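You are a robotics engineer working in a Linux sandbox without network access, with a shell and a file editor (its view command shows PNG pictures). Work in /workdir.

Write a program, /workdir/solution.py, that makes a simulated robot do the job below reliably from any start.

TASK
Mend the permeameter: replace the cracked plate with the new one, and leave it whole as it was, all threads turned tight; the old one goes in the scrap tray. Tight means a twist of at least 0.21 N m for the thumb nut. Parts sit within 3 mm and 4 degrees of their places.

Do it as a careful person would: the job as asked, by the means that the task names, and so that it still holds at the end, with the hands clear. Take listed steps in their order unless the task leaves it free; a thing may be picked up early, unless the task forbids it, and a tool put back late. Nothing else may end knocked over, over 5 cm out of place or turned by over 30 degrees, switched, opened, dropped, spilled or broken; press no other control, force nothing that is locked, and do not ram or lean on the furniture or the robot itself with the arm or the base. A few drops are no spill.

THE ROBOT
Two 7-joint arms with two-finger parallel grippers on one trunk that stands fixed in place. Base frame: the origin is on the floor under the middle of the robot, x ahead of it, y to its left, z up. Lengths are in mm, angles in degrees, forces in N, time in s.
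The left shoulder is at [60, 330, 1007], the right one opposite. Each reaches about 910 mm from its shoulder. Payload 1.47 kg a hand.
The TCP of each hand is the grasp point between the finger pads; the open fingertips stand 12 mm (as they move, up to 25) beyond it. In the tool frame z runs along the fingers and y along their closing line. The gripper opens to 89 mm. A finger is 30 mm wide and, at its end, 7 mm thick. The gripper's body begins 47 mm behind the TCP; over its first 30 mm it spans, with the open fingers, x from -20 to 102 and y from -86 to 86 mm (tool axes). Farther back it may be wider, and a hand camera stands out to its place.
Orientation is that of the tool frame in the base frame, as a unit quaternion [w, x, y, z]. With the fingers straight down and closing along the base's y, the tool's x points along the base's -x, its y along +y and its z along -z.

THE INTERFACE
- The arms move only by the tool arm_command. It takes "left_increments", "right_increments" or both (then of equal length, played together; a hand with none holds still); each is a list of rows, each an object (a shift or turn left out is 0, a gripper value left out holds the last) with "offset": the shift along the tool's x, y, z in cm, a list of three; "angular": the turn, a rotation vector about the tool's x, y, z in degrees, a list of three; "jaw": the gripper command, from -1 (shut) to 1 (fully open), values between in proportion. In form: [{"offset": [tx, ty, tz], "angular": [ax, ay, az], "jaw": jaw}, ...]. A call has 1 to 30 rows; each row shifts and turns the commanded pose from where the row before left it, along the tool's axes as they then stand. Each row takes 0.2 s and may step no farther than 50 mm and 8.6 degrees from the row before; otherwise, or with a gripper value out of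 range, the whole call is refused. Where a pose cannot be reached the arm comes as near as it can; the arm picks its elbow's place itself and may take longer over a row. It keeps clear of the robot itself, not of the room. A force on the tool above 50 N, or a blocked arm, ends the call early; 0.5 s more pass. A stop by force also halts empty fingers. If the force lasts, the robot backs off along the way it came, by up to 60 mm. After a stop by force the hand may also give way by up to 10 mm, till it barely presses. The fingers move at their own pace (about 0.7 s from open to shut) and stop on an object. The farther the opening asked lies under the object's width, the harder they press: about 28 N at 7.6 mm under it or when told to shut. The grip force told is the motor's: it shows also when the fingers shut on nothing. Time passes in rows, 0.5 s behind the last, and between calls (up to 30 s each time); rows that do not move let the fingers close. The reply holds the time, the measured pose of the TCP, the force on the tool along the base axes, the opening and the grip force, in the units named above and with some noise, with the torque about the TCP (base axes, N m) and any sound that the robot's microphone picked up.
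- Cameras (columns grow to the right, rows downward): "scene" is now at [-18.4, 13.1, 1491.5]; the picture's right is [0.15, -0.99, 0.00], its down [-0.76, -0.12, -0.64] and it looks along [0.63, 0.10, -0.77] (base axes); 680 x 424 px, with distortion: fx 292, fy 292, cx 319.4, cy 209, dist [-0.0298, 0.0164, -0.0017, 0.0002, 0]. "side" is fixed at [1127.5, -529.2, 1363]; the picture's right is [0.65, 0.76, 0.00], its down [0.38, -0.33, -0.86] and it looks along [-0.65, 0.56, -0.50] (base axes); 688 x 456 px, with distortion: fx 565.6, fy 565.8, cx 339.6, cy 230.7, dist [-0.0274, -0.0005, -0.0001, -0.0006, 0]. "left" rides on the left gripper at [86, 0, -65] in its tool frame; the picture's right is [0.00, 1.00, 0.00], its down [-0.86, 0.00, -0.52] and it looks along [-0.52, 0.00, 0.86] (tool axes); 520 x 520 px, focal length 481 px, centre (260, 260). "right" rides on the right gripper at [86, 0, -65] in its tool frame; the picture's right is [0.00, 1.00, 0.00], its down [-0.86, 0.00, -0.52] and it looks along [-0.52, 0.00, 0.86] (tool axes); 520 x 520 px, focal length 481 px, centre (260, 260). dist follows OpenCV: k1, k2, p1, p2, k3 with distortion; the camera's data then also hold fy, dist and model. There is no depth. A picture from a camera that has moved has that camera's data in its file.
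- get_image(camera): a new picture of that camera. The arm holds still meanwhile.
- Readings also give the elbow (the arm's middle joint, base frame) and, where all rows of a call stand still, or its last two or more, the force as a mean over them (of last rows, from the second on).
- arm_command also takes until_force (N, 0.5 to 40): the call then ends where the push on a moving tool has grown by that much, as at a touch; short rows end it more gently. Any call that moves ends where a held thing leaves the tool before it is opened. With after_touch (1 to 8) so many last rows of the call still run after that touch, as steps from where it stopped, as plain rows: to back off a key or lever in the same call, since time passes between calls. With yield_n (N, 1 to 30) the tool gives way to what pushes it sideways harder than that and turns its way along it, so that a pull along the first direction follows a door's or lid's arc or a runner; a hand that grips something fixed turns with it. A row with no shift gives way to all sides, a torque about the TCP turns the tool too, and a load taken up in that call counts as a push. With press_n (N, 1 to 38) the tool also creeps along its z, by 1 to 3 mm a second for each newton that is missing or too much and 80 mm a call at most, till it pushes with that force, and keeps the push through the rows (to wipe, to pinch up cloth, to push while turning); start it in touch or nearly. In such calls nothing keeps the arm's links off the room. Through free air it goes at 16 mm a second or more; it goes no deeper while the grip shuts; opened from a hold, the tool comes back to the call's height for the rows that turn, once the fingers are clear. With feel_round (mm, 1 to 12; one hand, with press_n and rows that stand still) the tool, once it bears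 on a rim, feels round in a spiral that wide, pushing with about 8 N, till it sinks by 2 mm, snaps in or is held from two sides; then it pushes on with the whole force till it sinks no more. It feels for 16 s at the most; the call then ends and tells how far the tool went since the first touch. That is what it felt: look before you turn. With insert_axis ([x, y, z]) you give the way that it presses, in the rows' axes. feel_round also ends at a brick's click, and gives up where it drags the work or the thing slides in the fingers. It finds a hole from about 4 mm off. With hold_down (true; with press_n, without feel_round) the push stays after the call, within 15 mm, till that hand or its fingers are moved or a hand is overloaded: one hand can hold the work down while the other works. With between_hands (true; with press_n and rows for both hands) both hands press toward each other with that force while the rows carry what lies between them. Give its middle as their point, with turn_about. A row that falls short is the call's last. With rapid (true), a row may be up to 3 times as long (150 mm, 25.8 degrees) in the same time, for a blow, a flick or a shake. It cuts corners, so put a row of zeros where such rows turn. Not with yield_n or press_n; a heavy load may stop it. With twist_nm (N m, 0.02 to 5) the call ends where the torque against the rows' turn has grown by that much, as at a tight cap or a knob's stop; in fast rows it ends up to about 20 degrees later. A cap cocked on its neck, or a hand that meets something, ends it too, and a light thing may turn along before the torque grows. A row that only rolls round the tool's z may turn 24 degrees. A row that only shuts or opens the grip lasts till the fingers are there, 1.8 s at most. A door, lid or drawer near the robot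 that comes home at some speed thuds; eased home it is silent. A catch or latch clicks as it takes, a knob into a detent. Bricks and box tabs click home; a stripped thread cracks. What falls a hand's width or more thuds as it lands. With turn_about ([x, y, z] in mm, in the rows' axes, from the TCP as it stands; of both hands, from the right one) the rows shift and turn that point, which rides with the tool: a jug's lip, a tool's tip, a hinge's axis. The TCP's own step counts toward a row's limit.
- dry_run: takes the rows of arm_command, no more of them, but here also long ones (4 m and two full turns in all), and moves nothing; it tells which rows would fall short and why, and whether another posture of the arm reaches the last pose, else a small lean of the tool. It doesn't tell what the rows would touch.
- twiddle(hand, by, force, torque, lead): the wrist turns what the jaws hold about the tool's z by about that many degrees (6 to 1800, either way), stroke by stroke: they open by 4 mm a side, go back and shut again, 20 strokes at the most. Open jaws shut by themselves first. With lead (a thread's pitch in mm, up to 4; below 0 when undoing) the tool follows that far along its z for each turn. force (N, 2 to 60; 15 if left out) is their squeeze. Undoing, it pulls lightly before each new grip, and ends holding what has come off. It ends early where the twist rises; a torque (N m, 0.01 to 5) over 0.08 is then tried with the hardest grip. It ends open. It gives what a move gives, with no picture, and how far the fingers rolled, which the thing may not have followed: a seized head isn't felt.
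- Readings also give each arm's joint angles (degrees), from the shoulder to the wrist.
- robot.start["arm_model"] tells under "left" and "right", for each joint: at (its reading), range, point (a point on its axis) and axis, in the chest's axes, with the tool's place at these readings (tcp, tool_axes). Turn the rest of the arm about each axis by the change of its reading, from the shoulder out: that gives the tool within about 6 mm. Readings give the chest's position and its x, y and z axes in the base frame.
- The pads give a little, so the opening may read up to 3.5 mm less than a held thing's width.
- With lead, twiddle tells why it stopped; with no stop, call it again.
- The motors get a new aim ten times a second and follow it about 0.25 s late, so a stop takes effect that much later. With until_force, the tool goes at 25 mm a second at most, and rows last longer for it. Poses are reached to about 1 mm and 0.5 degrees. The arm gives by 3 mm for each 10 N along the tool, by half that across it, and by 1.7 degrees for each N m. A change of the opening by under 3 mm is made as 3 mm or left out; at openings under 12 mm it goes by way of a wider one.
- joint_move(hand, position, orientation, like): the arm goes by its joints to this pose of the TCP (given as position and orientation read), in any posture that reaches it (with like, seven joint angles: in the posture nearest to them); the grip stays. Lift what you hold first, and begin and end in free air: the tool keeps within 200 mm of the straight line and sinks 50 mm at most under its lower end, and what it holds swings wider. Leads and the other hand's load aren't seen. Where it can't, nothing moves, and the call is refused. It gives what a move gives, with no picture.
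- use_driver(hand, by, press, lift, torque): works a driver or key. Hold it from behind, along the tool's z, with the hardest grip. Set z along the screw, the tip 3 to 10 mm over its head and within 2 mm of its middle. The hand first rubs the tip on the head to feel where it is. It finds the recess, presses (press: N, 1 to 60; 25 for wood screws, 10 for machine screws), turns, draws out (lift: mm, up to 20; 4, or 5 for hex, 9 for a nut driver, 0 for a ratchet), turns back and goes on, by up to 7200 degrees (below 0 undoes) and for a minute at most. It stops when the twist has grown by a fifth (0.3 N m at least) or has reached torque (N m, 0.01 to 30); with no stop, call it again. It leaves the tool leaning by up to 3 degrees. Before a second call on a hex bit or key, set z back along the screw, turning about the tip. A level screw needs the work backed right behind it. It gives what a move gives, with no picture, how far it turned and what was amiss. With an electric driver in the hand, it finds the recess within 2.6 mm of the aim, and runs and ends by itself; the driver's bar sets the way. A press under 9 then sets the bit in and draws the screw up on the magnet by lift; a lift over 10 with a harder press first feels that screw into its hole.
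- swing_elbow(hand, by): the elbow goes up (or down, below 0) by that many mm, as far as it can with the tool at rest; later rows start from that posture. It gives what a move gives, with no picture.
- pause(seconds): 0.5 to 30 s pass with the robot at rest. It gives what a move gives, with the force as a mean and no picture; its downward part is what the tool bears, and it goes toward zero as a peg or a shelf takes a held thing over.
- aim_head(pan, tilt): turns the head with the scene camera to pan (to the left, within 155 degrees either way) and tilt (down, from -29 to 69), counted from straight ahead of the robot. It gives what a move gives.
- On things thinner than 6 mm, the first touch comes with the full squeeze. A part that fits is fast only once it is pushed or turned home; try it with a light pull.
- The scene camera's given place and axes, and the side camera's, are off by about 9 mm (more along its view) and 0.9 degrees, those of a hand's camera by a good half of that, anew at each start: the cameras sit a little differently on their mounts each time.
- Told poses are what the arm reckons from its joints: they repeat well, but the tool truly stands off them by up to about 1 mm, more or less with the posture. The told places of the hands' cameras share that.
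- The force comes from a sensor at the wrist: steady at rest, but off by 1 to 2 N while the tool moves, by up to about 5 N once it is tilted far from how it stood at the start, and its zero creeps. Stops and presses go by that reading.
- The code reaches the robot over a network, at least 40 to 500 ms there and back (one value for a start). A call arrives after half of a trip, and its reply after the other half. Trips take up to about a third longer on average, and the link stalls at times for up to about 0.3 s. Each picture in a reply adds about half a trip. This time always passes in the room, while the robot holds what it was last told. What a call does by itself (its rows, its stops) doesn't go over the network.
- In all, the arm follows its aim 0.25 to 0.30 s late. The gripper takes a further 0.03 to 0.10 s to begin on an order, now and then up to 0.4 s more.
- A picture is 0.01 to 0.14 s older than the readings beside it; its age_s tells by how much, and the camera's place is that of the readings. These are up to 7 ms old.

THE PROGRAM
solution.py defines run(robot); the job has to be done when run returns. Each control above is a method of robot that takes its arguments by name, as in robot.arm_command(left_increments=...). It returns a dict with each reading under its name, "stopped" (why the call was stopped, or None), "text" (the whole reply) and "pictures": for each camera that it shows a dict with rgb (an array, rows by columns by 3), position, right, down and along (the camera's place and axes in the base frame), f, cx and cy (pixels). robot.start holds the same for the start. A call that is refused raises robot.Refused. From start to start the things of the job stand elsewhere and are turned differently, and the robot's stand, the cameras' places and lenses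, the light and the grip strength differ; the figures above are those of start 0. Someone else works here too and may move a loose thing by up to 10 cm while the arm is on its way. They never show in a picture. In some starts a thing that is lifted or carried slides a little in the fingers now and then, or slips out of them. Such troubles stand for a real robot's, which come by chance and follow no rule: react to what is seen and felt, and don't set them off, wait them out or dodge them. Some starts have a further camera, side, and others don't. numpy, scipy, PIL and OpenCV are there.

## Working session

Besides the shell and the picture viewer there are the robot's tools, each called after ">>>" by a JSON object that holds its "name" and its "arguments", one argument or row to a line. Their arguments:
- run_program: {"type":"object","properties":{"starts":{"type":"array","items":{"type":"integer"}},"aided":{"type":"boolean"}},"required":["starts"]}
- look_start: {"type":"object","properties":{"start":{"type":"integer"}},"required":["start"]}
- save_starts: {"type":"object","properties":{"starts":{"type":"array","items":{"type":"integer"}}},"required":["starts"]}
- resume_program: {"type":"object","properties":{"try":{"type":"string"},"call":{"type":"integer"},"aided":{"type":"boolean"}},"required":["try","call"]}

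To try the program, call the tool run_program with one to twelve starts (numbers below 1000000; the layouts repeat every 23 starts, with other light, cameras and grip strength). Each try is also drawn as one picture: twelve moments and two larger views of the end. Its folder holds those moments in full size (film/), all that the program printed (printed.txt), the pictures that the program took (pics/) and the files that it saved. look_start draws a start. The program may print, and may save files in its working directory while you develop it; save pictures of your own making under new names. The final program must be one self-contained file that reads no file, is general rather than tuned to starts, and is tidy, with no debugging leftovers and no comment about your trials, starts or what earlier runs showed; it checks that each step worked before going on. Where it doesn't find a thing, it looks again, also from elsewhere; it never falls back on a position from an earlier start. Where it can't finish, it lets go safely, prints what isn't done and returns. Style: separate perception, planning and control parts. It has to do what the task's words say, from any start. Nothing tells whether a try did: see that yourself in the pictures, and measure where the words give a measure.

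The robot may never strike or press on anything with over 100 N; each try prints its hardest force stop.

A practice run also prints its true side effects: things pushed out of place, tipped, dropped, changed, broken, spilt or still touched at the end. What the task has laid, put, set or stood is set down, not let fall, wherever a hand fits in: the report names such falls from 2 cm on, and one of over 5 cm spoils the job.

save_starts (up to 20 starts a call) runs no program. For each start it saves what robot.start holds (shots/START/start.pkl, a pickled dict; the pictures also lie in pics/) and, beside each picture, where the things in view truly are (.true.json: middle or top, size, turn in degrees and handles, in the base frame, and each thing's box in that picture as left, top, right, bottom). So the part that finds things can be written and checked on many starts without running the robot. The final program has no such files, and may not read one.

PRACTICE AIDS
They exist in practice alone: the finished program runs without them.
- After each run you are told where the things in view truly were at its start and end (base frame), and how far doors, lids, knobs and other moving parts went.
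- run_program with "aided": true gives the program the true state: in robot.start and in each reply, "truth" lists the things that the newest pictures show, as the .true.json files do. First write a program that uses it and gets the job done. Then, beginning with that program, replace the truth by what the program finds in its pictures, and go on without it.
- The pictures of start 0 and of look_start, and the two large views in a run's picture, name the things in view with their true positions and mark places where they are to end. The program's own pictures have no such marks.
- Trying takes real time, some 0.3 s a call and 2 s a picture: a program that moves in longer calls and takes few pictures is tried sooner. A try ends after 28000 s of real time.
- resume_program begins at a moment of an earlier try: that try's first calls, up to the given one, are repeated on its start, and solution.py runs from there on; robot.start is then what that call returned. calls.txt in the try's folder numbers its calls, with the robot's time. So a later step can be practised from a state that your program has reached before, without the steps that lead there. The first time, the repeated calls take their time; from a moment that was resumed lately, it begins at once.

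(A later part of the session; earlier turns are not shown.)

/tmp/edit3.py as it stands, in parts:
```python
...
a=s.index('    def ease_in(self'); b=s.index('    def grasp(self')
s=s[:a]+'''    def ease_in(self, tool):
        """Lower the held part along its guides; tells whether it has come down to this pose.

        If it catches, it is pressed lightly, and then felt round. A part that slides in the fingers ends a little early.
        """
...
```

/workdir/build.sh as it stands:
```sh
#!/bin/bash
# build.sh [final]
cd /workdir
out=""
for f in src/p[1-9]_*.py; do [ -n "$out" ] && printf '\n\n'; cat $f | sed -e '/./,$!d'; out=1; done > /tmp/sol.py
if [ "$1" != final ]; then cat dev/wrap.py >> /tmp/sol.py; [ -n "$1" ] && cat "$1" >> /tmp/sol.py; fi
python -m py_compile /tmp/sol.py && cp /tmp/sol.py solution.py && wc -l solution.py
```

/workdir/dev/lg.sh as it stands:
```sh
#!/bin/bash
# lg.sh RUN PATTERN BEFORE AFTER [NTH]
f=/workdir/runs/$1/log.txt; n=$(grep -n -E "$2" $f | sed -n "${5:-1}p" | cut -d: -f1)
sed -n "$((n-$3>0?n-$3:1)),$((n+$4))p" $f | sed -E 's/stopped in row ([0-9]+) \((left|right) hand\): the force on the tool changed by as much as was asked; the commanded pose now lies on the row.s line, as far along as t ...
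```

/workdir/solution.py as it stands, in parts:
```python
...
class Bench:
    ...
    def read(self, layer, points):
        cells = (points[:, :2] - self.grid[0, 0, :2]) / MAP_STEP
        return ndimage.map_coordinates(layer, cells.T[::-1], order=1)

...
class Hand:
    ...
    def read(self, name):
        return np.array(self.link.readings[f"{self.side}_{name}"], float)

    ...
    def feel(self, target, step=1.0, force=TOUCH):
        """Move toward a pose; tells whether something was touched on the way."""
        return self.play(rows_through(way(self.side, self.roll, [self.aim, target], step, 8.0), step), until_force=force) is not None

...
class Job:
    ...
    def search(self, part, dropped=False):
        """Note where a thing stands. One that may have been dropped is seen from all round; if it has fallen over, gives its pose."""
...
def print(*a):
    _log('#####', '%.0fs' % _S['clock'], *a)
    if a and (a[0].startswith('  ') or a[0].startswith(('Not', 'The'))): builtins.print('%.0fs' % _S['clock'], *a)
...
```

>>> {"name": "run_program", "arguments": {
  "starts": [12,9,1,7],
  "aided": true
}}

```text
start 12: the program ran to its end; ended at 1303 s after 494 calls; force stops 0; side effects: none; picture: runs/039_start12/film.png
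truly, at the start (base frame, mm): cell base middle [645.0, 203.0, 795.0], turned -125.0 degrees; new plate middle [759.0, 1.0, 744.0], turned 113.0 degrees; brass soil ring middle [650.0, 212.0, 791.0], turned -125.0 degrees; cell head middle [650.0, 212.0, 832.0], turned -125.0 degrees; thumb nut middle [679.0, 253.0, 841.0], turned -125.0 degrees; thumb nut middle [622.0, 170.0, 841.0], turned -125.0 degrees; cracked plate middle [650.0, 211.0, 766.0], turned -125.0 degrees; scrap top [760.0, -170.0, 744.0], turned -90.0 degrees
truly, at the end (base frame, mm): cell base middle [644.0, 203.0, 795.0], turned -124.0 degrees; new plate middle [759.0, 1.0, 744.0], turned 113.0 degrees; brass soil ring middle [649.0, 213.0, 791.0], turned -124.0 degrees; cell head middle [633.0, 222.0, 845.0], turned 57.0 degrees; thumb nut middle [675.0, 68.0, 748.0], turned 176.0 degrees; thumb nut middle [739.0, 332.0, 748.0], turned 99.0 degrees; cracked plate middle [649.0, 212.0, 766.0], turned -124.0 degrees; scrap top [760.0, -170.0, 744.0], turned -90.0 degrees
DROP [([0, -5, 112], 12)]
574s   dropped on purpose
616s   the head has fallen over
DROP [([5, 19, 99], 16)]
797s   dropped on purpose
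839s   the head has fallen over
DROP [([0, 20, 105], 54)]
1024s   dropped on purpose
1069s   the head has fallen over
1069s   the head lies where no hand can grip it
1124s   the head has fallen over
1124s   the head lies where no hand can grip it
1180s   the head has fallen over
1180s   the head lies where no hand can grip it
1236s   the head has fallen over
1236s   the head lies where no hand can grip it
1291s   the head has fallen over
1291s   the head lies where no hand can grip it
1291s Not done 2
tilts [('cell ', 54)]
calls 494 sim 1303.0 real 963

start 9: the program ran to its end; ended at 1595 s after 810 calls; force stops 0; side effects: wj cell head on the floor; picture: runs/039_start9/film.png
truly, at the start (base frame, mm): cell base middle [601.0, 147.0, 795.0], turned -124.0 degrees; new plate middle [763.0, 97.0, 744.0], turned -19.0 degrees; brass soil ring middle [606.0, 156.0, 791.0], turned -124.0 degrees; cell head middle [606.0, 156.0, 832.0], turned -124.0 degrees; thumb nut middle [634.0, 197.0, 841.0], turned -124.0 degrees; thumb nut middle [579.0, 114.0, 841.0], turned -124.0 degrees; cracked plate middle [606.0, 156.0, 766.0], turned -124.0 degrees; scrap top [670.0, -63.0, 744.0], turned 93.0 degrees; scrap tray middle [670.0, -63.0, 754.0], turned 93.0 degrees
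truly, at the end (base frame, mm): cell base middle [598.0, 152.0, 795.0], turned -129.0 degrees; new plate middle [763.0, 97.0, 744.0], turned -19.0 degrees; brass soil ring middle [604.0, 160.0, 791.0], turned -131.0 degrees; cell head middle [420.0, 656.0, 21.0], turned 83.0 degrees; thumb nut middle [758.0, 349.0, 748.0], turned -179.0 degrees; thumb nut middle [598.0, 372.0, 748.0], turned -155.0 degrees; cracked plate middle [604.0, 160.0, 766.0], turned -130.0 degrees; scrap top [670.0, -63.0, 744.0], turned 93.0 degrees
DROP [([1, -8, 112], 13)]
542s   dropped on purpose
574s   the head has fallen over
604s   the head is caught on something
636s   the head has fallen over
DROP [([1, 13, 93], 0)]
790s   dropped on purpose
821s   the head has fallen over
DROP [([-7, 20, 105], 43)]
971s   dropped on purpose
1005s   the head has fallen over
DROP [([267, 456, -718], 0)]
1148s   dropped on purpose
1232s   the head is nowhere to be seen
1321s   the head is nowhere to be seen
1411s   the head is nowhere to be seen
1500s   the head is nowhere to be seen
1590s   the head is nowhere to be seen
1590s Not done 3
tilts []
calls 810 sim 1595.4 real 1209

start 1: the program ran to its end; ended at 2015 s after 1067 calls; force stops 0; side effects: none; picture: runs/039_start1/film.png
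truly, at the start (base frame, mm): cell base middle [685.0, -8.0, 795.0], turned -47.0 degrees; new plate middle [589.0, -243.0, 744.0], turned -162.0 degrees; brass soil ring middle [678.0, -1.0, 791.0], turned -47.0 degrees; cell head middle [678.0, -1.0, 832.0], turned -47.0 degrees; thumb nut middle [644.0, 36.0, 841.0], turned -47.0 degrees; thumb nut middle [712.0, -37.0, 841.0], turned -47.0 degrees; cracked plate middle [678.0, -1.0, 766.0], turned -47.0 degrees; scrap top [760.0, -270.0, 744.0], turned -90.0 degrees
truly, at the end (base frame, mm): cell base middle [684.0, -9.0, 795.0], turned -48.0 degrees; new plate middle [589.0, -243.0, 744.0], turned -162.0 degrees; brass soil ring middle [677.0, 0.0, 791.0], turned -46.0 degrees; cell head middle [590.0, -26.0, 761.0], turned 123.0 degrees; thumb nut middle [540.0, -41.0, 748.0], turned -82.0 degrees; thumb nut middle [559.0, -105.0, 748.0], turned -89.0 degrees; cracked plate middle [677.0, -1.0, 766.0], turned -48.0 degrees; scrap top [760.0, -270.0, 744.0], turned -90.0 degrees
DROP [([-1, 7, 112], 13)]
511s   dropped on purpose
544s   the head has fallen over
575s   the head is caught on something
609s   the head has fallen over
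640s   the head is caught on something
678s   the head has fallen over
708s   the head is caught on something
742s   the head has fallen over
DROP [([9, -29, 93], 10)]
907s   dropped on purpose
940s   the head has fallen over
1076s   the head slipped out of the fingers
DROP [([-32, 106, 16], 129)]
1231s   dropped on purpose
1264s   the head has fallen over
1298s   the head slipped out of the fingers
1334s   the head has fallen over
1461s   the head slipped out of the fingers
DROP [([-27, 107, 16], 129)]
1569s   dropped on purpose
1602s   the head has fallen over
DROP [([40, 82, 22], 0)]
1766s   dropped on purpose
1815s   the head lies where no hand can grip it
1863s   the head lies where no hand can grip it
1913s   the head lies where no hand can grip it
1961s   the head lies where no hand can grip it
2009s   the head lies where no hand can grip it
2009s Not done 4
tilts []
calls 1067 sim 2014.5 real 1541

start 7: the program ran to its end; ended at 1317 s after 530 calls; force stops 0; side effects: none; picture: runs/039_start7/film.png
truly, at the start (base frame, mm): cell base middle [682.0, 142.0, 795.0], turned -133.0 degrees; new plate middle [794.0, -112.0, 744.0], turned -57.0 degrees; brass soil ring middle [688.0, 149.0, 791.0], turned -133.0 degrees; cell head middle [688.0, 149.0, 832.0], turned -133.0 degrees; thumb nut middle [723.0, 185.0, 841.0], turned -133.0 degrees; thumb nut middle [654.0, 113.0, 841.0], turned -133.0 degrees; cracked plate middle [689.0, 149.0, 766.0], turned -133.0 degrees; scrap top [585.0, -223.0, 744.0], turned 60.0 degrees; scrap tray middle [585.0, -223.0, 754.0], turned 60.0 degrees
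truly, at the end (base frame, mm): cell base middle [682.0, 142.0, 795.0], turned -133.0 degrees; new plate middle [794.0, -112.0, 744.0], turned -57.0 degrees; brass soil ring middle [690.0, 148.0, 791.0], turned -134.0 degrees; cell head middle [673.0, 164.0, 845.0], turned 47.0 degrees; thumb nut middle [545.0, 293.0, 748.0], turned 175.0 degrees; thumb nut middle [560.0, 365.0, 748.0], turned -175.0 degrees; cracked plate middle [689.0, 149.0, 766.0], turned -134.0 degrees; scrap top [585.0, -223.0, 744.0], turned 60.0 degrees
DROP [([2, -10, 93], 0)]
561s   dropped on purpose
602s   the head has fallen over
DROP [([3, -15, 93], 0)]
785s   dropped on purpose
826s   the head has fallen over
DROP [([0, -1, 93], 0)]
1014s   dropped on purpose
DROP [([0, 22, 106], 50)]
1046s   dropped on purpose
1090s   the head has fallen over
1090s   the head lies where no hand can grip it
1143s   the head has fallen over
1143s   the head lies where no hand can grip it
1198s   the head has fallen over
1198s   the head lies where no hand can grip it
1252s   the head has fallen over
1252s   the head lies where no hand can grip it
1305s   the head has fallen over
1305s   the head lies where no hand can grip it
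1305s Not done 3
tilts [('cell ', 50)]
calls 530 sim 1317.0 real 981
```

```bash
cd /workdir; W=170 dev/lg.sh 039_start1 "caught on something" 6 0 1;  W=170 dev/lg.sh 039_start1 "caught on something" 5 0 2; grep -h "find_fallen" runs/039_start1/log.txt | head -4 | cut -c1-150; W=170 dev/lg.sh 039_start1 "742s   the head has" 0 18 1 | tail -7
```

```text
142 566s r idle p[676.5 -20.8 914.4] F[-0.2 -0.3 0.2] Mz -0.01 w 44.5 g 0 J 24,46,-2,59 [trim<stand_up<retrieve<recover]
143 569s r 13rows u5.0 p[675.3 -10.1 866.2] F[-0.2 -0.4 0. ] Mz -0.01 w 44.5 g 0 J 25,49,-2,59 [feel<approach<stand_up<retrieve]
144 570s r jaw p[674.9 -10.3 866.2] F[-1. -0.8 0.5] Mz 0.00 w 31.9 g 28 J 25,49,-2,59 [jaws<shut_on<stand_up<retrieve]
145 572s r 5rows u10.0 p[674.5 -6.5 868.8] F[-3.5 -3.5 -4.8] Mz -0.01 w 31.9 g 27 J 30,53,-6,66 TOUCH 5 [feel<stand_up<retrieve<recover]
146 574s r 3rows u10.0 p[674.5 -10.2 868.1] F[-4.9 -3.5 -2.1] Mz -0.24 w 31.9 g 28 J 25,48,-2,60 [feel<stand_up<retrieve<recover]
147 575s r jaw p[674.7 -10. 870.5] F[-0.4 -0.3 0.2] Mz -0.02 w 44.5 g 0 J 26,48,-2,60 [jaws<let_go<stand_up<retrieve]
##### 575s the head is caught on something
183 633s r 13rows u5.0 p[674.7 -9.5 866.2] F[-0.3 -0.2 0.3] Mz -0.01 w 44.5 g 0 J 20,48,7,-117 [feel<approach<stand_up<retrieve]
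184 634s r jaw p[674.5 -10. 866.4] F[-1.5 -1.8 0.6] Mz 0.00 w 31.9 g 28 J 20,48,7,-117 [jaws<shut_on<stand_up<retrieve]
185 636s r 5rows u10.0 p[674. -6.7 868.7] F[-1.9 -1.5 -5.1] Mz 0.08 w 31.9 g 28 J 26,52,3,-111 TOUCH 5 [feel<stand_up<retrieve<recover]
186 637s r 3rows u10.0 p[674.4 -10.1 868.4] F[-5.5 -0.9 -1.5] Mz -0.17 w 31.9 g 28 J 20,48,7,-116 [feel<stand_up<retrieve<recover]
187 640s r jaw p[674.5 -10. 868.6] F[-0.3 -0.3 0.1] Mz -0.01 w 44.5 g 0 J 20,48,7,-116 [jaws<let_go<stand_up<retrieve]
##### 640s the head is caught on something
      find_fallen #130 (8 pictures, 8 s): cell head at [674.8  -7.1 850.8] tilt 12 ERR [ 0.8 -0.1 -0.2] ttilt 13
      find_fallen #176 (8 pictures, 8 s): cell head at [674.8  -6.9 850.8] tilt 13 ERR [ 0.8  0.1 -0.2] ttilt 13
      find_fallen #216 (8 pictures, 10 s): cell head at [674.8  -6.9 851.1] tilt 12 ERR [0.8 0.1 0.1] ttilt 12
      find_fallen #260 (8 pictures, 7 s): cell head at [675.1  -6.1 851.6] tilt 10 ERR [ 0.1 -0.1 -0.4] ttilt 10
270 761s r idle p[659.6 1.6 919. ] F[-0.1 -0.5 -0.1] Mz 0.03 w 45.6 g 0 J 40,39,-8,85 [trim<stand_up<retrieve<recover]
271 762s r 1rows p[659.6 1.6 919. ] F[-0.2 -0.3 0.2] Mz 0.01 w 45.6 g 0 J 40,39,-8,85 [follow<move<trim<stand_up]
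272 763s r idle p[659.6 1.6 919. ] F[-0.3 -0.4 0. ] Mz 0.03 w 45.6 g 0 J 40,39,-8,85 [trim<stand_up<retrieve<recover]
273 764s r 1rows p[658.3 0.4 917.5] F[-0.1 -0.6 -0.2] Mz 0.03 w 45.6 g 0 J 40,39,-8,86 [follow<move<trim<stand_up]
274 767s r 13rows u5.0 p[674.7 -8.4 872.8] F[-0.1 -0.5 0.3] Mz 0.03 w 45.6 g 0 J 38,43,-8,86 [feel<approach<stand_up<retrieve]
275 768s r jaw p[674.5 -8.3 872.8] F[-0.3 -0.3 0.2] Mz 0.04 w 31.9 g 28 J 38,43,-8,86 [jaws<shut_on<stand_up<retrieve]
276 770s r 5rows u10.0 p[673. -3.6 881.1] F[-0.8 -0.9 0.5] Mz 0.08 w 31.9 g 28 J 44,46,-12,90 [feel<stand_up<retrieve<recover]
```

```bash
cd /workdir; cp -r src src_v10; ./build.sh final; python - <<'EOF'
import ast,re,collections
s=open('/workdir/solution.py').read(); t=ast.parse(s)
names=collections.Counter(re.findall(r'[A-Za-z_][A-Za-z_0-9]*',re.sub(r'#.*','',s)))
defs=[n.name for n in ast.walk(t) if isinstance(n,(ast.FunctionDef,ast.ClassDef))]+[x.id for n in t.body if isinstance(n,ast.Assign) for tt in n.targets for x in ast.walk(tt) if isinstance(x,ast.Name)]
print('unused',[d for d in defs if names[d]<2])
for f in ast.walk(t):
    if isinstance(f,ast.FunctionDef):
        st={x.id for x in ast.walk(f) if isinstance(x,ast.Name) and isinstance(x.ctx,ast.Store)}|{a.arg for a in f.args.args}
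        ld={x.id for x in ast.walk(f) if isinstance(x,ast.Name) and isinstance(x.ctx,ast.Load)}
        u=st-ld-{'_','self'}
        if u: print(f.name,u)
print(max(map(len,s.split('\n'))), sum(len(l)>140 for l in s.split('\n')), len(s.split('\n')))
print([l for l in s.split('\n') if re.search(r'\b(trial|start \d|run \d|debug|TODO|truth)\b',l,re.I)])
EOF
head -16 solution.py; python dev/mc.py 0 60 2>&1 | tail -5
```

```text
1893 solution.py
unused ['run']
149 7 1894
[]
import itertools
from contextlib import suppress
from dataclasses import dataclass
from functools import cached_property, partial

import cv2
import numpy as np
from scipy import ndimage
from scipy.spatial.transform import Rotation

# ======================================================================
# GEOMETRY (mm, degrees; a pose is a 4 x 4 matrix in the base frame)
# ======================================================================

UP = np.array([0.0, 0.0, 1.0])
FINGERS_DOWN = np.diag([-1.0, 1.0, -1.0])
56 L13 cell [662. 139.] 62 plate [547. 258.] tray [ 741. -101.] 73: left ok
55 L12 cell [610. 180.] 119 plate [ 808. -100.] tray [ 646. -202.] 113: left ok
58 L15 cell [686. 237.] 109 plate [591.  91.] tray [706. -11.] 21: left ok
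57 L14 cell [654. 243.] 56 plate [723. 148.] tray [ 599. -103.] 157: left ok
59 L16 cell [665. 158.] 21 plate [532. 256.] tray [ 669. -201.] 29: left ok
```

```bash
cd /workdir; python - <<'EOF'
f='src/p1_geom.py'; s=open(f).read()
doc='''"""Mend the permeameter: take the cell apart, swap its cracked plate for the new one, and put it together tight.

Perception fits models of the parts to the cameras' pictures. Planning keeps a map of the bench and chooses grips,
places and ways. Control moves the arms by feel. The job strings the steps together and checks each of them.
"""

'''
if not s.startswith('"""'): open(f,'w').write(doc+s.lstrip('\n'))
EOF
./build.sh final; rm -rf src_v10; cp -r src src_v10; cp solution.py dev/final_v10.py; head -9 solution.py
```

```text
1899 solution.py
"""Mend the permeameter: take the cell apart, swap its cracked plate for the new one, and put it together tight.

Perception fits models of the parts to the cameras' pictures. Planning keeps a map of the bench and chooses grips,
places and ways. Control moves the arms by feel. The job strings the steps together and checks each of them.
"""

import itertools
from contextlib import suppress
from dataclasses import dataclass
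```

>>> {"name": "run_program", "arguments": {
  "starts": [149,150,151,152,153,154,155,156,157,158,159,160]
}}

```text
start 149: the program ran to its end; ended at 1624 s after 529 calls; force stops 0; side effects: none; picture: runs/040_start149/film.png
truly, at the start (base frame, mm): cell base middle [677.0, 69.0, 795.0], turned -26.0 degrees; new plate middle [572.0, -55.0, 744.0], turned 87.0 degrees; brass soil ring middle [668.0, 74.0, 791.0], turned -26.0 degrees; cell head middle [668.0, 74.0, 832.0], turned -26.0 degrees; thumb nut middle [623.0, 96.0, 841.0], turned -26.0 degrees; thumb nut middle [713.0, 52.0, 841.0], turned -26.0 degrees; cracked plate middle [668.0, 74.0, 766.0], turned -26.0 degrees; scrap top [725.0, -136.0, 744.0], turned -75.0 degrees
truly, at the end (base frame, mm): cell base middle [677.0, 69.0, 795.0], turned -25.0 degrees; new plate middle [668.0, 73.0, 766.0], turned 98.0 degrees; brass soil ring middle [669.0, 73.0, 791.0], turned -26.0 degrees; cell head middle [668.0, 74.0, 832.0], turned -26.0 degrees; thumb nut middle [623.0, 95.0, 841.0], turned -117.0 degrees; thumb nut middle [713.0, 52.0, 841.0], turned -29.0 degrees; cracked plate middle [727.0, -134.0, 748.0], turned 12.0 degrees; scrap top [725.0, -136.0, 744.0], turned -75.0 degrees
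find the cell, the new plate and the scrap tray
slide the cell within reach
take off the thumb nut
take off the thumb nut
take off the head
take off the soil ring
put the cracked plate in the scrap tray
put on the new plate
put on the soil ring
put on the head
put on the thumb nut
put on the thumb nut
tighten the thumb nuts
The permeameter is mended.

start 150: the program ran to its end; ended at 1731 s after 605 calls; force stops 0; side effects: none; picture: runs/040_start150/film.png
truly, at the start (base frame, mm): cell base middle [645.0, 203.0, 795.0], turned -125.0 degrees; new plate middle [759.0, 1.0, 744.0], turned 113.0 degrees; brass soil ring middle [650.0, 212.0, 791.0], turned -125.0 degrees; cell head middle [650.0, 212.0, 832.0], turned -125.0 degrees; thumb nut middle [679.0, 253.0, 841.0], turned -125.0 degrees; thumb nut middle [622.0, 170.0, 841.0], turned -125.0 degrees; cracked plate middle [650.0, 211.0, 766.0], turned -125.0 degrees; scrap top [760.0, -170.0, 744.0], turned -90.0 degrees
truly, at the end (base frame, mm): cell base middle [644.0, 204.0, 795.0], turned -125.0 degrees; new plate middle [650.0, 211.0, 766.0], turned -166.0 degrees; brass soil ring middle [650.0, 211.0, 791.0], turned -120.0 degrees; cell head middle [651.0, 212.0, 832.0], turned -125.0 degrees; thumb nut middle [679.0, 253.0, 841.0], turned -176.0 degrees; thumb nut middle [621.0, 171.0, 841.0], turned 99.0 degrees; cracked plate middle [762.0, -169.0, 748.0], turned 140.0 degrees; scrap top [760.0, -170.0, 744.0], turned -90.0 degrees
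find the cell, the new plate and the scrap tray
slide the cell within reach
take off the thumb nut
take off the thumb nut
take off the head
take off the soil ring
put the cracked plate in the scrap tray
  the fingers closed to 39 mm, not on the cracked plate
put on the new plate
put on the soil ring
put on the head
put on the thumb nut
put on the thumb nut
tighten the thumb nuts
The permeameter is mended.

start 151: the program ran to its end; ended at 1927 s after 618 calls; force stops 0; side effects: none; picture: runs/040_start151/film.png
truly, at the start (base frame, mm): cell base middle [662.0, 151.0, 795.0], turned -101.0 degrees; new plate middle [605.0, -35.0, 744.0], turned -70.0 degrees; brass soil ring middle [664.0, 161.0, 791.0], turned -101.0 degrees; cell head middle [664.0, 161.0, 832.0], turned -101.0 degrees; thumb nut middle [674.0, 210.0, 841.0], turned -101.0 degrees; thumb nut middle [654.0, 112.0, 841.0], turned -101.0 degrees; cracked plate middle [664.0, 161.0, 766.0], turned -101.0 degrees; scrap top [760.0, -170.0, 744.0], turned -90.0 degrees
truly, at the end (base frame, mm): cell base middle [662.0, 151.0, 795.0], turned -101.0 degrees; new plate middle [664.0, 161.0, 766.0], turned -137.0 degrees; brass soil ring middle [664.0, 161.0, 791.0], turned -81.0 degrees; cell head middle [663.0, 160.0, 832.0], turned -102.0 degrees; thumb nut middle [673.0, 210.0, 841.0], turned 43.0 degrees; thumb nut middle [654.0, 112.0, 841.0], turned 88.0 degrees; cracked plate middle [761.0, -170.0, 748.0], turned -60.0 degrees; scrap top [760.0, -170.0, 744.0], turned -90.0 degrees
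find the cell, the new plate and the scrap tray
slide the cell within reach
take off the thumb nut
take off the thumb nut
  the thumb nut slipped out of the fingers
  the thumb nut has fallen over
  the thumb nut has fallen over
take off the head
take off the soil ring
put the cracked plate in the scrap tray
put on the new plate
put on the soil ring
put on the head
put on the thumb nut
put on the thumb nut
tighten the thumb nuts
The permeameter is mended.

start 152: the program ran to its end; ended at 1686 s after 540 calls; force stops 0; side effects: none; picture: runs/040_start152/film.png
truly, at the start (base frame, mm): cell base middle [621.0, 198.0, 795.0], turned -125.0 degrees; new plate middle [806.0, 264.0, 744.0], turned 171.0 degrees; brass soil ring middle [627.0, 207.0, 791.0], turned -125.0 degrees; cell head middle [627.0, 207.0, 832.0], turned -125.0 degrees; thumb nut middle [656.0, 247.0, 841.0], turned -125.0 degrees; thumb nut middle [598.0, 166.0, 841.0], turned -125.0 degrees; cracked plate middle [627.0, 207.0, 766.0], turned -125.0 degrees; scrap top [661.0, -59.0, 744.0], turned 133.0 degrees; scrap tray middle [661.0, -59.0, 754.0], turned 133.0 degrees
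truly, at the end (base frame, mm): cell base middle [621.0, 199.0, 795.0], turned -125.0 degrees; new plate middle [627.0, 207.0, 766.0], turned -149.0 degrees; brass soil ring middle [627.0, 206.0, 791.0], turned -106.0 degrees; cell head middle [626.0, 207.0, 832.0], turned -126.0 degrees; thumb nut middle [656.0, 248.0, 841.0], turned 157.0 degrees; thumb nut middle [598.0, 166.0, 841.0], turned -125.0 degrees; cracked plate middle [660.0, -59.0, 748.0], turned -173.0 degrees; scrap top [661.0, -59.0, 744.0], turned 133.0 degrees
find the cell, the new plate and the scrap tray
slide the cell within reach
take off the thumb nut
take off the thumb nut
take off the head
take off the soil ring
put the cracked plate in the scrap tray
put on the new plate
put on the soil ring
put on the head
put on the thumb nut
put on the thumb nut
tighten the thumb nuts
The permeameter is mended.

start 153: the program ran to its end; ended at 1800 s after 701 calls; force stops 0; side effects: none; picture: runs/040_start153/film.png
truly, at the start (base frame, mm): cell base middle [668.0, 200.0, 795.0], turned -111.0 degrees; new plate middle [727.0, -4.0, 744.0], turned 6.0 degrees; brass soil ring middle [671.0, 209.0, 791.0], turned -111.0 degrees; cell head middle [671.0, 209.0, 832.0], turned -111.0 degrees; thumb nut middle [689.0, 256.0, 841.0], turned -111.0 degrees; thumb nut middle [653.0, 162.0, 841.0], turned -111.0 degrees; cracked plate middle [671.0, 209.0, 766.0], turned -111.0 degrees; scrap top [760.0, -170.0, 744.0], turned -90.0 degrees
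truly, at the end (base frame, mm): cell base middle [667.0, 200.0, 795.0], turned -111.0 degrees; new plate middle [672.0, 209.0, 766.0], turned 103.0 degrees; brass soil ring middle [671.0, 209.0, 791.0], turned 173.0 degrees; cell head middle [671.0, 208.0, 832.0], turned -111.0 degrees; thumb nut middle [689.0, 256.0, 841.0], turned -163.0 degrees; thumb nut middle [653.0, 162.0, 841.0], turned 175.0 degrees; cracked plate middle [763.0, -171.0, 748.0], turned 127.0 degrees; scrap top [760.0, -170.0, 744.0], turned -90.0 degrees
find the cell, the new plate and the scrap tray
slide the cell within reach
take off the thumb nut
take off the thumb nut
take off the head
  the head slipped out of the fingers
take off the soil ring
put the cracked plate in the scrap tray
put on the new plate
put on the soil ring
  the soil ring slipped out of the fingers
  the soil ring has fallen over
put on the head
put on the thumb nut
put on the thumb nut
tighten the thumb nuts
The permeameter is mended.

start 154: the program ran to its end; ended at 1760 s after 586 calls; force stops 0; side effects: none; picture: runs/040_start154/film.png
truly, at the start (base frame, mm): cell base middle [660.0, 118.0, 795.0], turned -70.0 degrees; new plate middle [778.0, -33.0, 744.0], turned 70.0 degrees; brass soil ring middle [657.0, 128.0, 791.0], turned -70.0 degrees; cell head middle [657.0, 128.0, 832.0], turned -70.0 degrees; thumb nut middle [640.0, 175.0, 841.0], turned -70.0 degrees; thumb nut middle [674.0, 81.0, 841.0], turned -70.0 degrees; cracked plate middle [657.0, 128.0, 766.0], turned -70.0 degrees; scrap top [760.0, -170.0, 744.0], turned -90.0 degrees
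truly, at the end (base frame, mm): cell base middle [665.0, 125.0, 795.0], turned -71.0 degrees; new plate middle [662.0, 134.0, 766.0], turned 27.0 degrees; brass soil ring middle [662.0, 134.0, 791.0], turned -90.0 degrees; cell head middle [661.0, 135.0, 832.0], turned -70.0 degrees; thumb nut middle [645.0, 182.0, 841.0], turned 67.0 degrees; thumb nut middle [678.0, 87.0, 841.0], turned -24.0 degrees; cracked plate middle [762.0, -168.0, 748.0], turned -93.0 degrees; scrap top [760.0, -170.0, 744.0], turned -90.0 degrees
find the cell, the new plate and the scrap tray
slide the cell within reach
take off the thumb nut
take off the thumb nut
take off the head
take off the soil ring
put the cracked plate in the scrap tray
put on the new plate
put on the soil ring
put on the head
put on the thumb nut
put on the thumb nut
tighten the thumb nuts
The permeameter is mended.

start 155: the program ran to its end; ended at 1628 s after 563 calls; force stops 0; side effects: none; picture: runs/040_start155/film.png
truly, at the start (base frame, mm): cell base middle [663.0, 168.0, 795.0], turned -100.0 degrees; new plate middle [552.0, 24.0, 744.0], turned -60.0 degrees; brass soil ring middle [665.0, 178.0, 791.0], turned -100.0 degrees; cell head middle [665.0, 178.0, 832.0], turned -100.0 degrees; thumb nut middle [673.0, 227.0, 841.0], turned -100.0 degrees; thumb nut middle [656.0, 129.0, 841.0], turned -100.0 degrees; cracked plate middle [665.0, 178.0, 766.0], turned -100.0 degrees; scrap top [760.0, -120.0, 744.0], turned -90.0 degrees
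truly, at the end (base frame, mm): cell base middle [663.0, 168.0, 795.0], turned -100.0 degrees; new plate middle [665.0, 178.0, 766.0], turned -129.0 degrees; brass soil ring middle [665.0, 179.0, 791.0], turned -80.0 degrees; cell head middle [664.0, 177.0, 832.0], turned -100.0 degrees; thumb nut middle [674.0, 227.0, 841.0], turned 138.0 degrees; thumb nut middle [656.0, 129.0, 841.0], turned -14.0 degrees; cracked plate middle [761.0, -122.0, 748.0], turned -45.0 degrees; scrap top [760.0, -120.0, 744.0], turned -90.0 degrees
find the cell, the new plate and the scrap tray
slide the cell within reach
take off the thumb nut
take off the thumb nut
take off the head
take off the soil ring
put the cracked plate in the scrap tray
put on the new plate
put on the soil ring
put on the head
put on the thumb nut
put on the thumb nut
tighten the thumb nuts
The permeameter is mended.

start 156: the program ran to its end; ended at 1782 s after 601 calls; force stops 0; side effects: none; picture: runs/040_start156/film.png
truly, at the start (base frame, mm): cell base middle [736.0, 130.0, 795.0], turned -103.0 degrees; new plate middle [534.0, -154.0, 744.0], turned -50.0 degrees; brass soil ring middle [739.0, 140.0, 791.0], turned -103.0 degrees; cell head middle [738.0, 140.0, 832.0], turned -103.0 degrees; thumb nut middle [750.0, 188.0, 841.0], turned -103.0 degrees; thumb nut middle [727.0, 91.0, 841.0], turned -103.0 degrees; cracked plate middle [739.0, 140.0, 766.0], turned -103.0 degrees; scrap top [698.0, -149.0, 744.0], turned 29.0 degrees
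truly, at the end (base frame, mm): cell base middle [736.0, 130.0, 795.0], turned -104.0 degrees; new plate middle [739.0, 140.0, 766.0], turned -106.0 degrees; brass soil ring middle [738.0, 140.0, 791.0], turned -124.0 degrees; cell head middle [738.0, 139.0, 832.0], turned -104.0 degrees; thumb nut middle [750.0, 188.0, 841.0], turned 6.0 degrees; thumb nut middle [726.0, 91.0, 841.0], turned 29.0 degrees; cracked plate middle [699.0, -148.0, 748.0], turned -127.0 degrees; scrap top [698.0, -149.0, 744.0], turned 29.0 degrees
find the cell, the new plate and the scrap tray
slide the cell within reach
take off the thumb nut
take off the thumb nut
take off the head
take off the soil ring
put the cracked plate in the scrap tray
put on the new plate
  the fingers closed to 39 mm, not on the new plate
put on the soil ring
put on the head
put on the thumb nut
put on the thumb nut
tighten the thumb nuts
The permeameter is mended.

start 157: the program ran to its end; ended at 1535 s after 555 calls; force stops 0; side effects: none; picture: runs/040_start157/film.png
truly, at the start (base frame, mm): cell base middle [705.0, 145.0, 795.0], turned -75.0 degrees; new plate middle [690.0, -45.0, 744.0], turned 75.0 degrees; brass soil ring middle [702.0, 154.0, 791.0], turned -75.0 degrees; cell head middle [702.0, 154.0, 832.0], turned -75.0 degrees; thumb nut middle [689.0, 203.0, 841.0], turned -75.0 degrees; thumb nut middle [716.0, 106.0, 841.0], turned -75.0 degrees; cracked plate middle [702.0, 154.0, 766.0], turned -75.0 degrees; scrap top [760.0, -170.0, 744.0], turned -90.0 degrees
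truly, at the end (base frame, mm): cell base middle [705.0, 145.0, 795.0], turned -75.0 degrees; new plate middle [702.0, 155.0, 766.0], turned 30.0 degrees; brass soil ring middle [703.0, 155.0, 791.0], turned 25.0 degrees; cell head middle [703.0, 154.0, 832.0], turned -75.0 degrees; thumb nut middle [689.0, 203.0, 841.0], turned 83.0 degrees; thumb nut middle [716.0, 106.0, 841.0], turned 65.0 degrees; cracked plate middle [760.0, -170.0, 748.0], turned -52.0 degrees; scrap top [760.0, -170.0, 744.0], turned -90.0 degrees
find the cell, the new plate and the scrap tray
slide the cell within reach
take off the thumb nut
take off the thumb nut
take off the head
take off the soil ring
put the cracked plate in the scrap tray
put on the new plate
put on the soil ring
put on the head
put on the thumb nut
put on the thumb nut
tighten the thumb nuts
The permeameter is mended.

start 158: the program ran to its end; ended at 1543 s after 532 calls; force stops 0; side effects: none; picture: runs/040_start158/film.png
truly, at the start (base frame, mm): cell base middle [697.0, 124.0, 795.0], turned -130.0 degrees; new plate middle [601.0, -20.0, 744.0], turned -171.0 degrees; brass soil ring middle [703.0, 132.0, 791.0], turned -130.0 degrees; cell head middle [703.0, 132.0, 832.0], turned -130.0 degrees; thumb nut middle [736.0, 170.0, 841.0], turned -130.0 degrees; thumb nut middle [671.0, 93.0, 841.0], turned -130.0 degrees; cracked plate middle [703.0, 132.0, 766.0], turned -130.0 degrees; scrap top [820.0, -78.0, 744.0], turned 37.0 degrees
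truly, at the end (base frame, mm): cell base middle [696.0, 125.0, 795.0], turned -129.0 degrees; new plate middle [703.0, 132.0, 766.0], turned -88.0 degrees; brass soil ring middle [702.0, 132.0, 791.0], turned -129.0 degrees; cell head middle [703.0, 133.0, 832.0], turned -130.0 degrees; thumb nut middle [734.0, 171.0, 841.0], turned -111.0 degrees; thumb nut middle [671.0, 94.0, 841.0], turned -116.0 degrees; cracked plate middle [820.0, -77.0, 748.0], turned 103.0 degrees; scrap top [820.0, -78.0, 744.0], turned 37.0 degrees
find the cell, the new plate and the scrap tray
slide the cell within reach
take off the thumb nut
take off the thumb nut
  the thumb nut slipped out of the fingers
take off the head
take off the soil ring
put the cracked plate in the scrap tray
put on the new plate
put on the soil ring
put on the head
put on the thumb nut
put on the thumb nut
tighten the thumb nuts
The permeameter is mended.

start 159: the program ran to its end; ended at 1502 s after 520 calls; force stops 0; side effects: none; picture: runs/040_start159/film.png
truly, at the start (base frame, mm): cell base middle [689.0, 173.0, 795.0], turned -42.0 degrees; new plate middle [558.0, -102.0, 744.0], turned -107.0 degrees; brass soil ring middle [681.0, 180.0, 791.0], turned -42.0 degrees; cell head middle [681.0, 180.0, 832.0], turned -42.0 degrees; thumb nut middle [644.0, 214.0, 841.0], turned -42.0 degrees; thumb nut middle [718.0, 146.0, 841.0], turned -42.0 degrees; cracked plate middle [681.0, 180.0, 766.0], turned -42.0 degrees; scrap top [760.0, -170.0, 744.0], turned -90.0 degrees
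truly, at the end (base frame, mm): cell base middle [689.0, 174.0, 795.0], turned -42.0 degrees; new plate middle [682.0, 181.0, 766.0], turned -107.0 degrees; brass soil ring middle [682.0, 181.0, 791.0], turned 58.0 degrees; cell head middle [682.0, 180.0, 832.0], turned -42.0 degrees; thumb nut middle [644.0, 214.0, 841.0], turned 96.0 degrees; thumb nut middle [719.0, 147.0, 841.0], turned 6.0 degrees; cracked plate middle [760.0, -172.0, 748.0], turned -152.0 degrees; scrap top [760.0, -170.0, 744.0], turned -90.0 degrees
find the cell, the new plate and the scrap tray
slide the cell within reach
take off the thumb nut
take off the thumb nut
take off the head
take off the soil ring
put the cracked plate in the scrap tray
put on the new plate
put on the soil ring
put on the head
put on the thumb nut
put on the thumb nut
tighten the thumb nuts
The permeameter is mended.

start 160: the program ran to its end; ended at 1454 s after 508 calls; force stops 0; side effects: none; picture: runs/040_start160/film.png
truly, at the start (base frame, mm): cell base middle [712.0, 155.0, 795.0], turned -68.0 degrees; new plate middle [549.0, 59.0, 744.0], turned -99.0 degrees; brass soil ring middle [708.0, 164.0, 791.0], turned -68.0 degrees; cell head middle [708.0, 164.0, 832.0], turned -68.0 degrees; thumb nut middle [690.0, 210.0, 841.0], turned -68.0 degrees; thumb nut middle [727.0, 118.0, 841.0], turned -68.0 degrees; cracked plate middle [708.0, 164.0, 766.0], turned -68.0 degrees; scrap top [634.0, -137.0, 744.0], turned 79.0 degrees; scrap tray middle [634.0, -137.0, 754.0], turned 79.0 degrees
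truly, at the end (base frame, mm): cell base middle [711.0, 155.0, 795.0], turned -68.0 degrees; new plate middle [707.0, 165.0, 766.0], turned -138.0 degrees; brass soil ring middle [708.0, 164.0, 791.0], turned 32.0 degrees; cell head middle [707.0, 164.0, 832.0], turned -68.0 degrees; thumb nut middle [689.0, 210.0, 841.0], turned 42.0 degrees; thumb nut middle [726.0, 118.0, 841.0], turned 86.0 degrees; cracked plate middle [633.0, -135.0, 748.0], turned -40.0 degrees; scrap top [634.0, -137.0, 744.0], turned 79.0 degrees
find the cell, the new plate and the scrap tray
slide the cell within reach
take off the thumb nut
take off the thumb nut
take off the head
take off the soil ring
put the cracked plate in the scrap tray
put on the new plate
put on the soil ring
put on the head
put on the thumb nut
put on the thumb nut
tighten the thumb nuts
The permeameter is mended.
```

```bash
cd /workdir; cmp solution.py dev/final_v10.py && echo same; ls runs/040_start153; grep twiddle runs/040_start153/calls.txt | tail -6 | cut -c1-260
```

```text
same
calls.txt
film
film.png
pics
printed.txt
solution.py
628 1648.7 s twiddle
639 1677.3 s twiddle
650 1703.0 s twiddle
666 1732.6 s twiddle
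675 1755.2 s twiddle
691 1786.9 s twiddle
```

View /workdir/runs/040_start153/film.png

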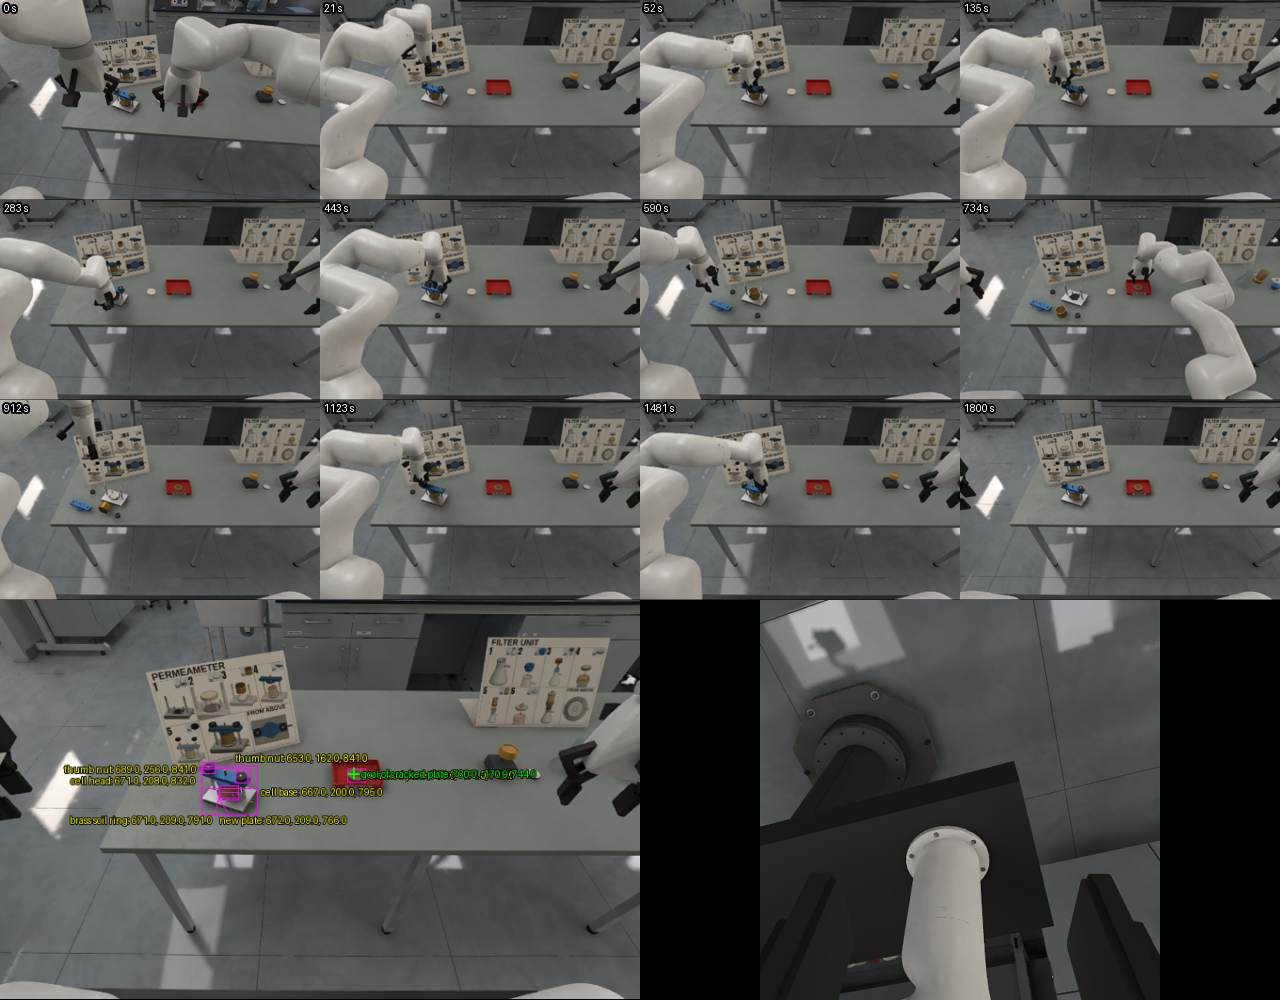

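```bash
cd /workdir && cmp solution.py dev/final_v10.py && echo same && wc -l solution.py && ls runs | tail -20 && for s in 150 156; do echo "== $s"; cat runs/040_start$s/printed.txt; done
```

```text
same
1899 solution.py
038_start18
038_start5
038_start7
038_start9
039_start1
039_start12
039_start7
039_start9
040_start149
040_start150
040_start151
040_start152
040_start153
040_start154
040_start155
040_start156
040_start157
040_start158
040_start159
040_start160
== 150
find the cell, the new plate and the scrap tray
slide the cell within reach
take off the thumb nut
take off the thumb nut
take off the head
take off the soil ring
put the cracked plate in the scrap tray
  the fingers closed to 39 mm, not on the cracked plate
put on the new plate
put on the soil ring
put on the head
put on the thumb nut
put on the thumb nut
tighten the thumb nuts
The permeameter is mended.
== 156
find the cell, the new plate and the scrap tray
slide the cell within reach
take off the thumb nut
take off the thumb nut
take off the head
take off the soil ring
put the cracked plate in the scrap tray
put on the new plate
  the fingers closed to 39 mm, not on the new plate
put on the soil ring
put on the head
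put on the thumb nut
put on the thumb nut
tighten the thumb nuts
The permeameter is mended.
```

```bash
cd /workdir && for s in 150 156; do echo "== $s"; ls runs/040_start$s; head -c 1500 runs/040_start$s/calls.txt; echo; wc -l runs/040_start$s/calls.txt; ls runs/040_start$s/pics | head -80; done
```

```text
== 150
calls.txt
film
film.png
pics
printed.txt
solution.py
1 1.3 s arm_command
2 3.2 s arm_command
3 4.2 s arm_command
4 7.5 s arm_command
5 8.8 s aim_head
6 9.0 s get_image
7 13.3 s joint_move
8 14.8 s arm_command
9 15.8 s arm_command
10 16.0 s get_image
11 17.5 s arm_command
12 21.6 s arm_command
13 22.6 s arm_command
14 22.8 s get_image
15 25.8 s arm_command
16 26.8 s arm_command
17 27.0 s get_image
18 30.0 s arm_command
19 31.0 s arm_command
20 31.2 s get_image
21 34.1 s arm_command
22 35.0 s arm_command
23 35.2 s get_image
24 38.3 s arm_command
25 39.2 s arm_command
26 39.5 s get_image
27 41.6 s arm_command
28 47.3 s arm_command
29 51.1 s arm_command
30 54.2 s arm_command
31 55.2 s arm_command
32 56.8 s arm_command
33 61.0 s arm_command
34 61.9 s arm_command
35 62.9 s arm_command
36 63.1 s get_image
37 66.8 s arm_command
38 67.8 s arm_command
39 68.7 s arm_command
40 69.7 s arm_command
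41 70.6 s arm_command
42 71.6 s arm_command
43 72.5 s arm_command
44 73.5 s arm_command
45 74.4 s arm_command
46 75.4 s arm_command
47 143.0 s twiddle
48 143.9 s arm_command
49 144.9 s arm_command
50 208.1 s twiddle
51 209.1 s arm_command
52 210.0 s arm_command
53 270.5 s twiddle
54 271.5 s arm_command
55 273.7 s arm_command
56 274.7 s arm_command
57 274.9 s get_image
58 285.7 s arm_command
59 289.3 s arm_command
60 291.5 s arm_command
61 295.2 s arm_command
62 296.2 s arm_command
63 297.3 s arm_command
64 299.5 s arm_command
65 301.3 s arm_command
66 304.6 s arm_command
67 305.6 s arm_command
68 306.5 s arm_command
69 306.7 s get_image
70 310.4 s
605 runs/040_start150/calls.txt
000_left.json
000_left.png
000_right.json
000_right.png
000_scene.json
000_scene.png
000_side.json
000_side.png
007_scene.json
007_scene.png
012_left.json
012_left.png
017_left.json
017_left.png
021_left.json
021_left.png
024_left.json
024_left.png
028_left.json
028_left.png
032_left.json
032_left.png
045_left.json
045_left.png
071_left.json
071_left.png
085_left.json
085_left.png
104_left.json
104_left.png
117_left.json
117_left.png
122_left.json
122_left.png
134_left.json
134_left.png
139_left.json
139_left.png
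150_left.json
150_left.png
154_left.json
154_left.png
164_left.json
164_left.png
177_right.json
177_right.png
180_right.json
180_right.png
183_right.json
183_right.png
186_right.json
186_right.png
189_right.json
189_right.png
193_right.json
193_right.png
197_right.json
197_right.png
207_right.json
207_right.png
210_right.json
210_right.png
213_right.json
213_right.png
216_right.json
216_right.png
219_right.json
219_right.png
222_right.json
222_right.png
225_right.json
225_right.png
229_right.json
229_right.png
234_right.json
234_right.png
238_right.json
238_right.png
242_right.json
242_right.png
== 156
calls.txt
film
film.png
pics
printed.txt
solution.py
1 1.1 s arm_command
2 4.2 s arm_command
3 5.2 s arm_command
4 8.2 s arm_command
5 9.6 s aim_head
6 9.9 s get_image
7 13.9 s joint_move
8 16.1 s arm_command
9 17.2 s arm_command
10 17.5 s get_image
11 19.1 s arm_command
12 23.3 s arm_command
13 24.4 s arm_command
14 24.7 s get_image
15 27.8 s arm_command
16 28.9 s arm_command
17 29.2 s get_image
18 32.2 s arm_command
19 33.3 s arm_command
20 33.6 s get_image
21 36.5 s arm_command
22 37.5 s arm_command
23 37.8 s get_image
24 41.2 s arm_command
25 42.3 s arm_command
26 42.6 s get_image
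27 44.9 s arm_command
28 46.9 s arm_command
29 51.0 s arm_command
30 54.3 s arm_command
31 55.3 s arm_command
32 57.1 s arm_command
33 61.3 s arm_command
34 62.4 s arm_command
35 63.4 s arm_command
36 63.7 s get_image
37 67.5 s arm_command
38 68.5 s arm_command
39 69.6 s arm_command
40 70.6 s arm_command
41 71.7 s arm_command
42 72.7 s arm_command
43 73.8 s arm_command
44 74.8 s arm_command
45 75.8 s arm_command
46 76.9 s arm_command
47 144.5 s twiddle
48 145.6 s arm_command
49 146.6 s arm_command
50 209.4 s twiddle
51 210.5 s arm_command
52 211.5 s arm_command
53 212.5 s arm_command
54 213.6 s arm_command
55 214.6 s arm_command
56 215.7 s arm_command
57 262.1 s twiddle
58 263.1 s arm_command
59 265.4 s arm_command
60 266.4 s arm_command
61 266.7 s get_image
62 280.0 s arm_command
63 282.8 s arm_command
64 285.1 s arm_command
65 288.7 s arm_command
66 289.8 s arm_command
67 291.0 s arm_command
68 293.2 s arm_command
69 295.1 s arm_command
70 297.9
601 runs/040_start156/calls.txt
000_left.json
000_left.png
000_right.json
000_right.png
000_scene.json
000_scene.png
000_side.json
000_side.png
007_scene.json
007_scene.png
012_left.json
012_left.png
017_left.json
017_left.png
021_left.json
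021_left.png
024_left.json
024_left.png
028_left.json
028_left.png
032_left.json
032_left.png
045_left.json
045_left.png
075_left.json
075_left.png
089_left.json
089_left.png
108_left.json
108_left.png
121_left.json
121_left.png
126_left.json
126_left.png
139_left.json
139_left.png
145_left.json
145_left.png
155_left.json
155_left.png
160_left.json
160_left.png
169_left.json
169_left.png
182_right.json
182_right.png
185_right.json
185_right.png
188_right.json
188_right.png
191_right.json
191_right.png
195_right.json
195_right.png
199_right.json
199_right.png
203_right.json
203_right.png
211_right.json
211_right.png
222_right.json
222_right.png
225_right.json
225_right.png
231_left.json
231_left.png
235_left.json
235_left.png
240_left.json
240_left.png
251_right.json
251_right.png
254_right.json
254_right.png
257_right.json
257_right.png
260_right.json
260_right.png
264_right.json
264_right.png
```

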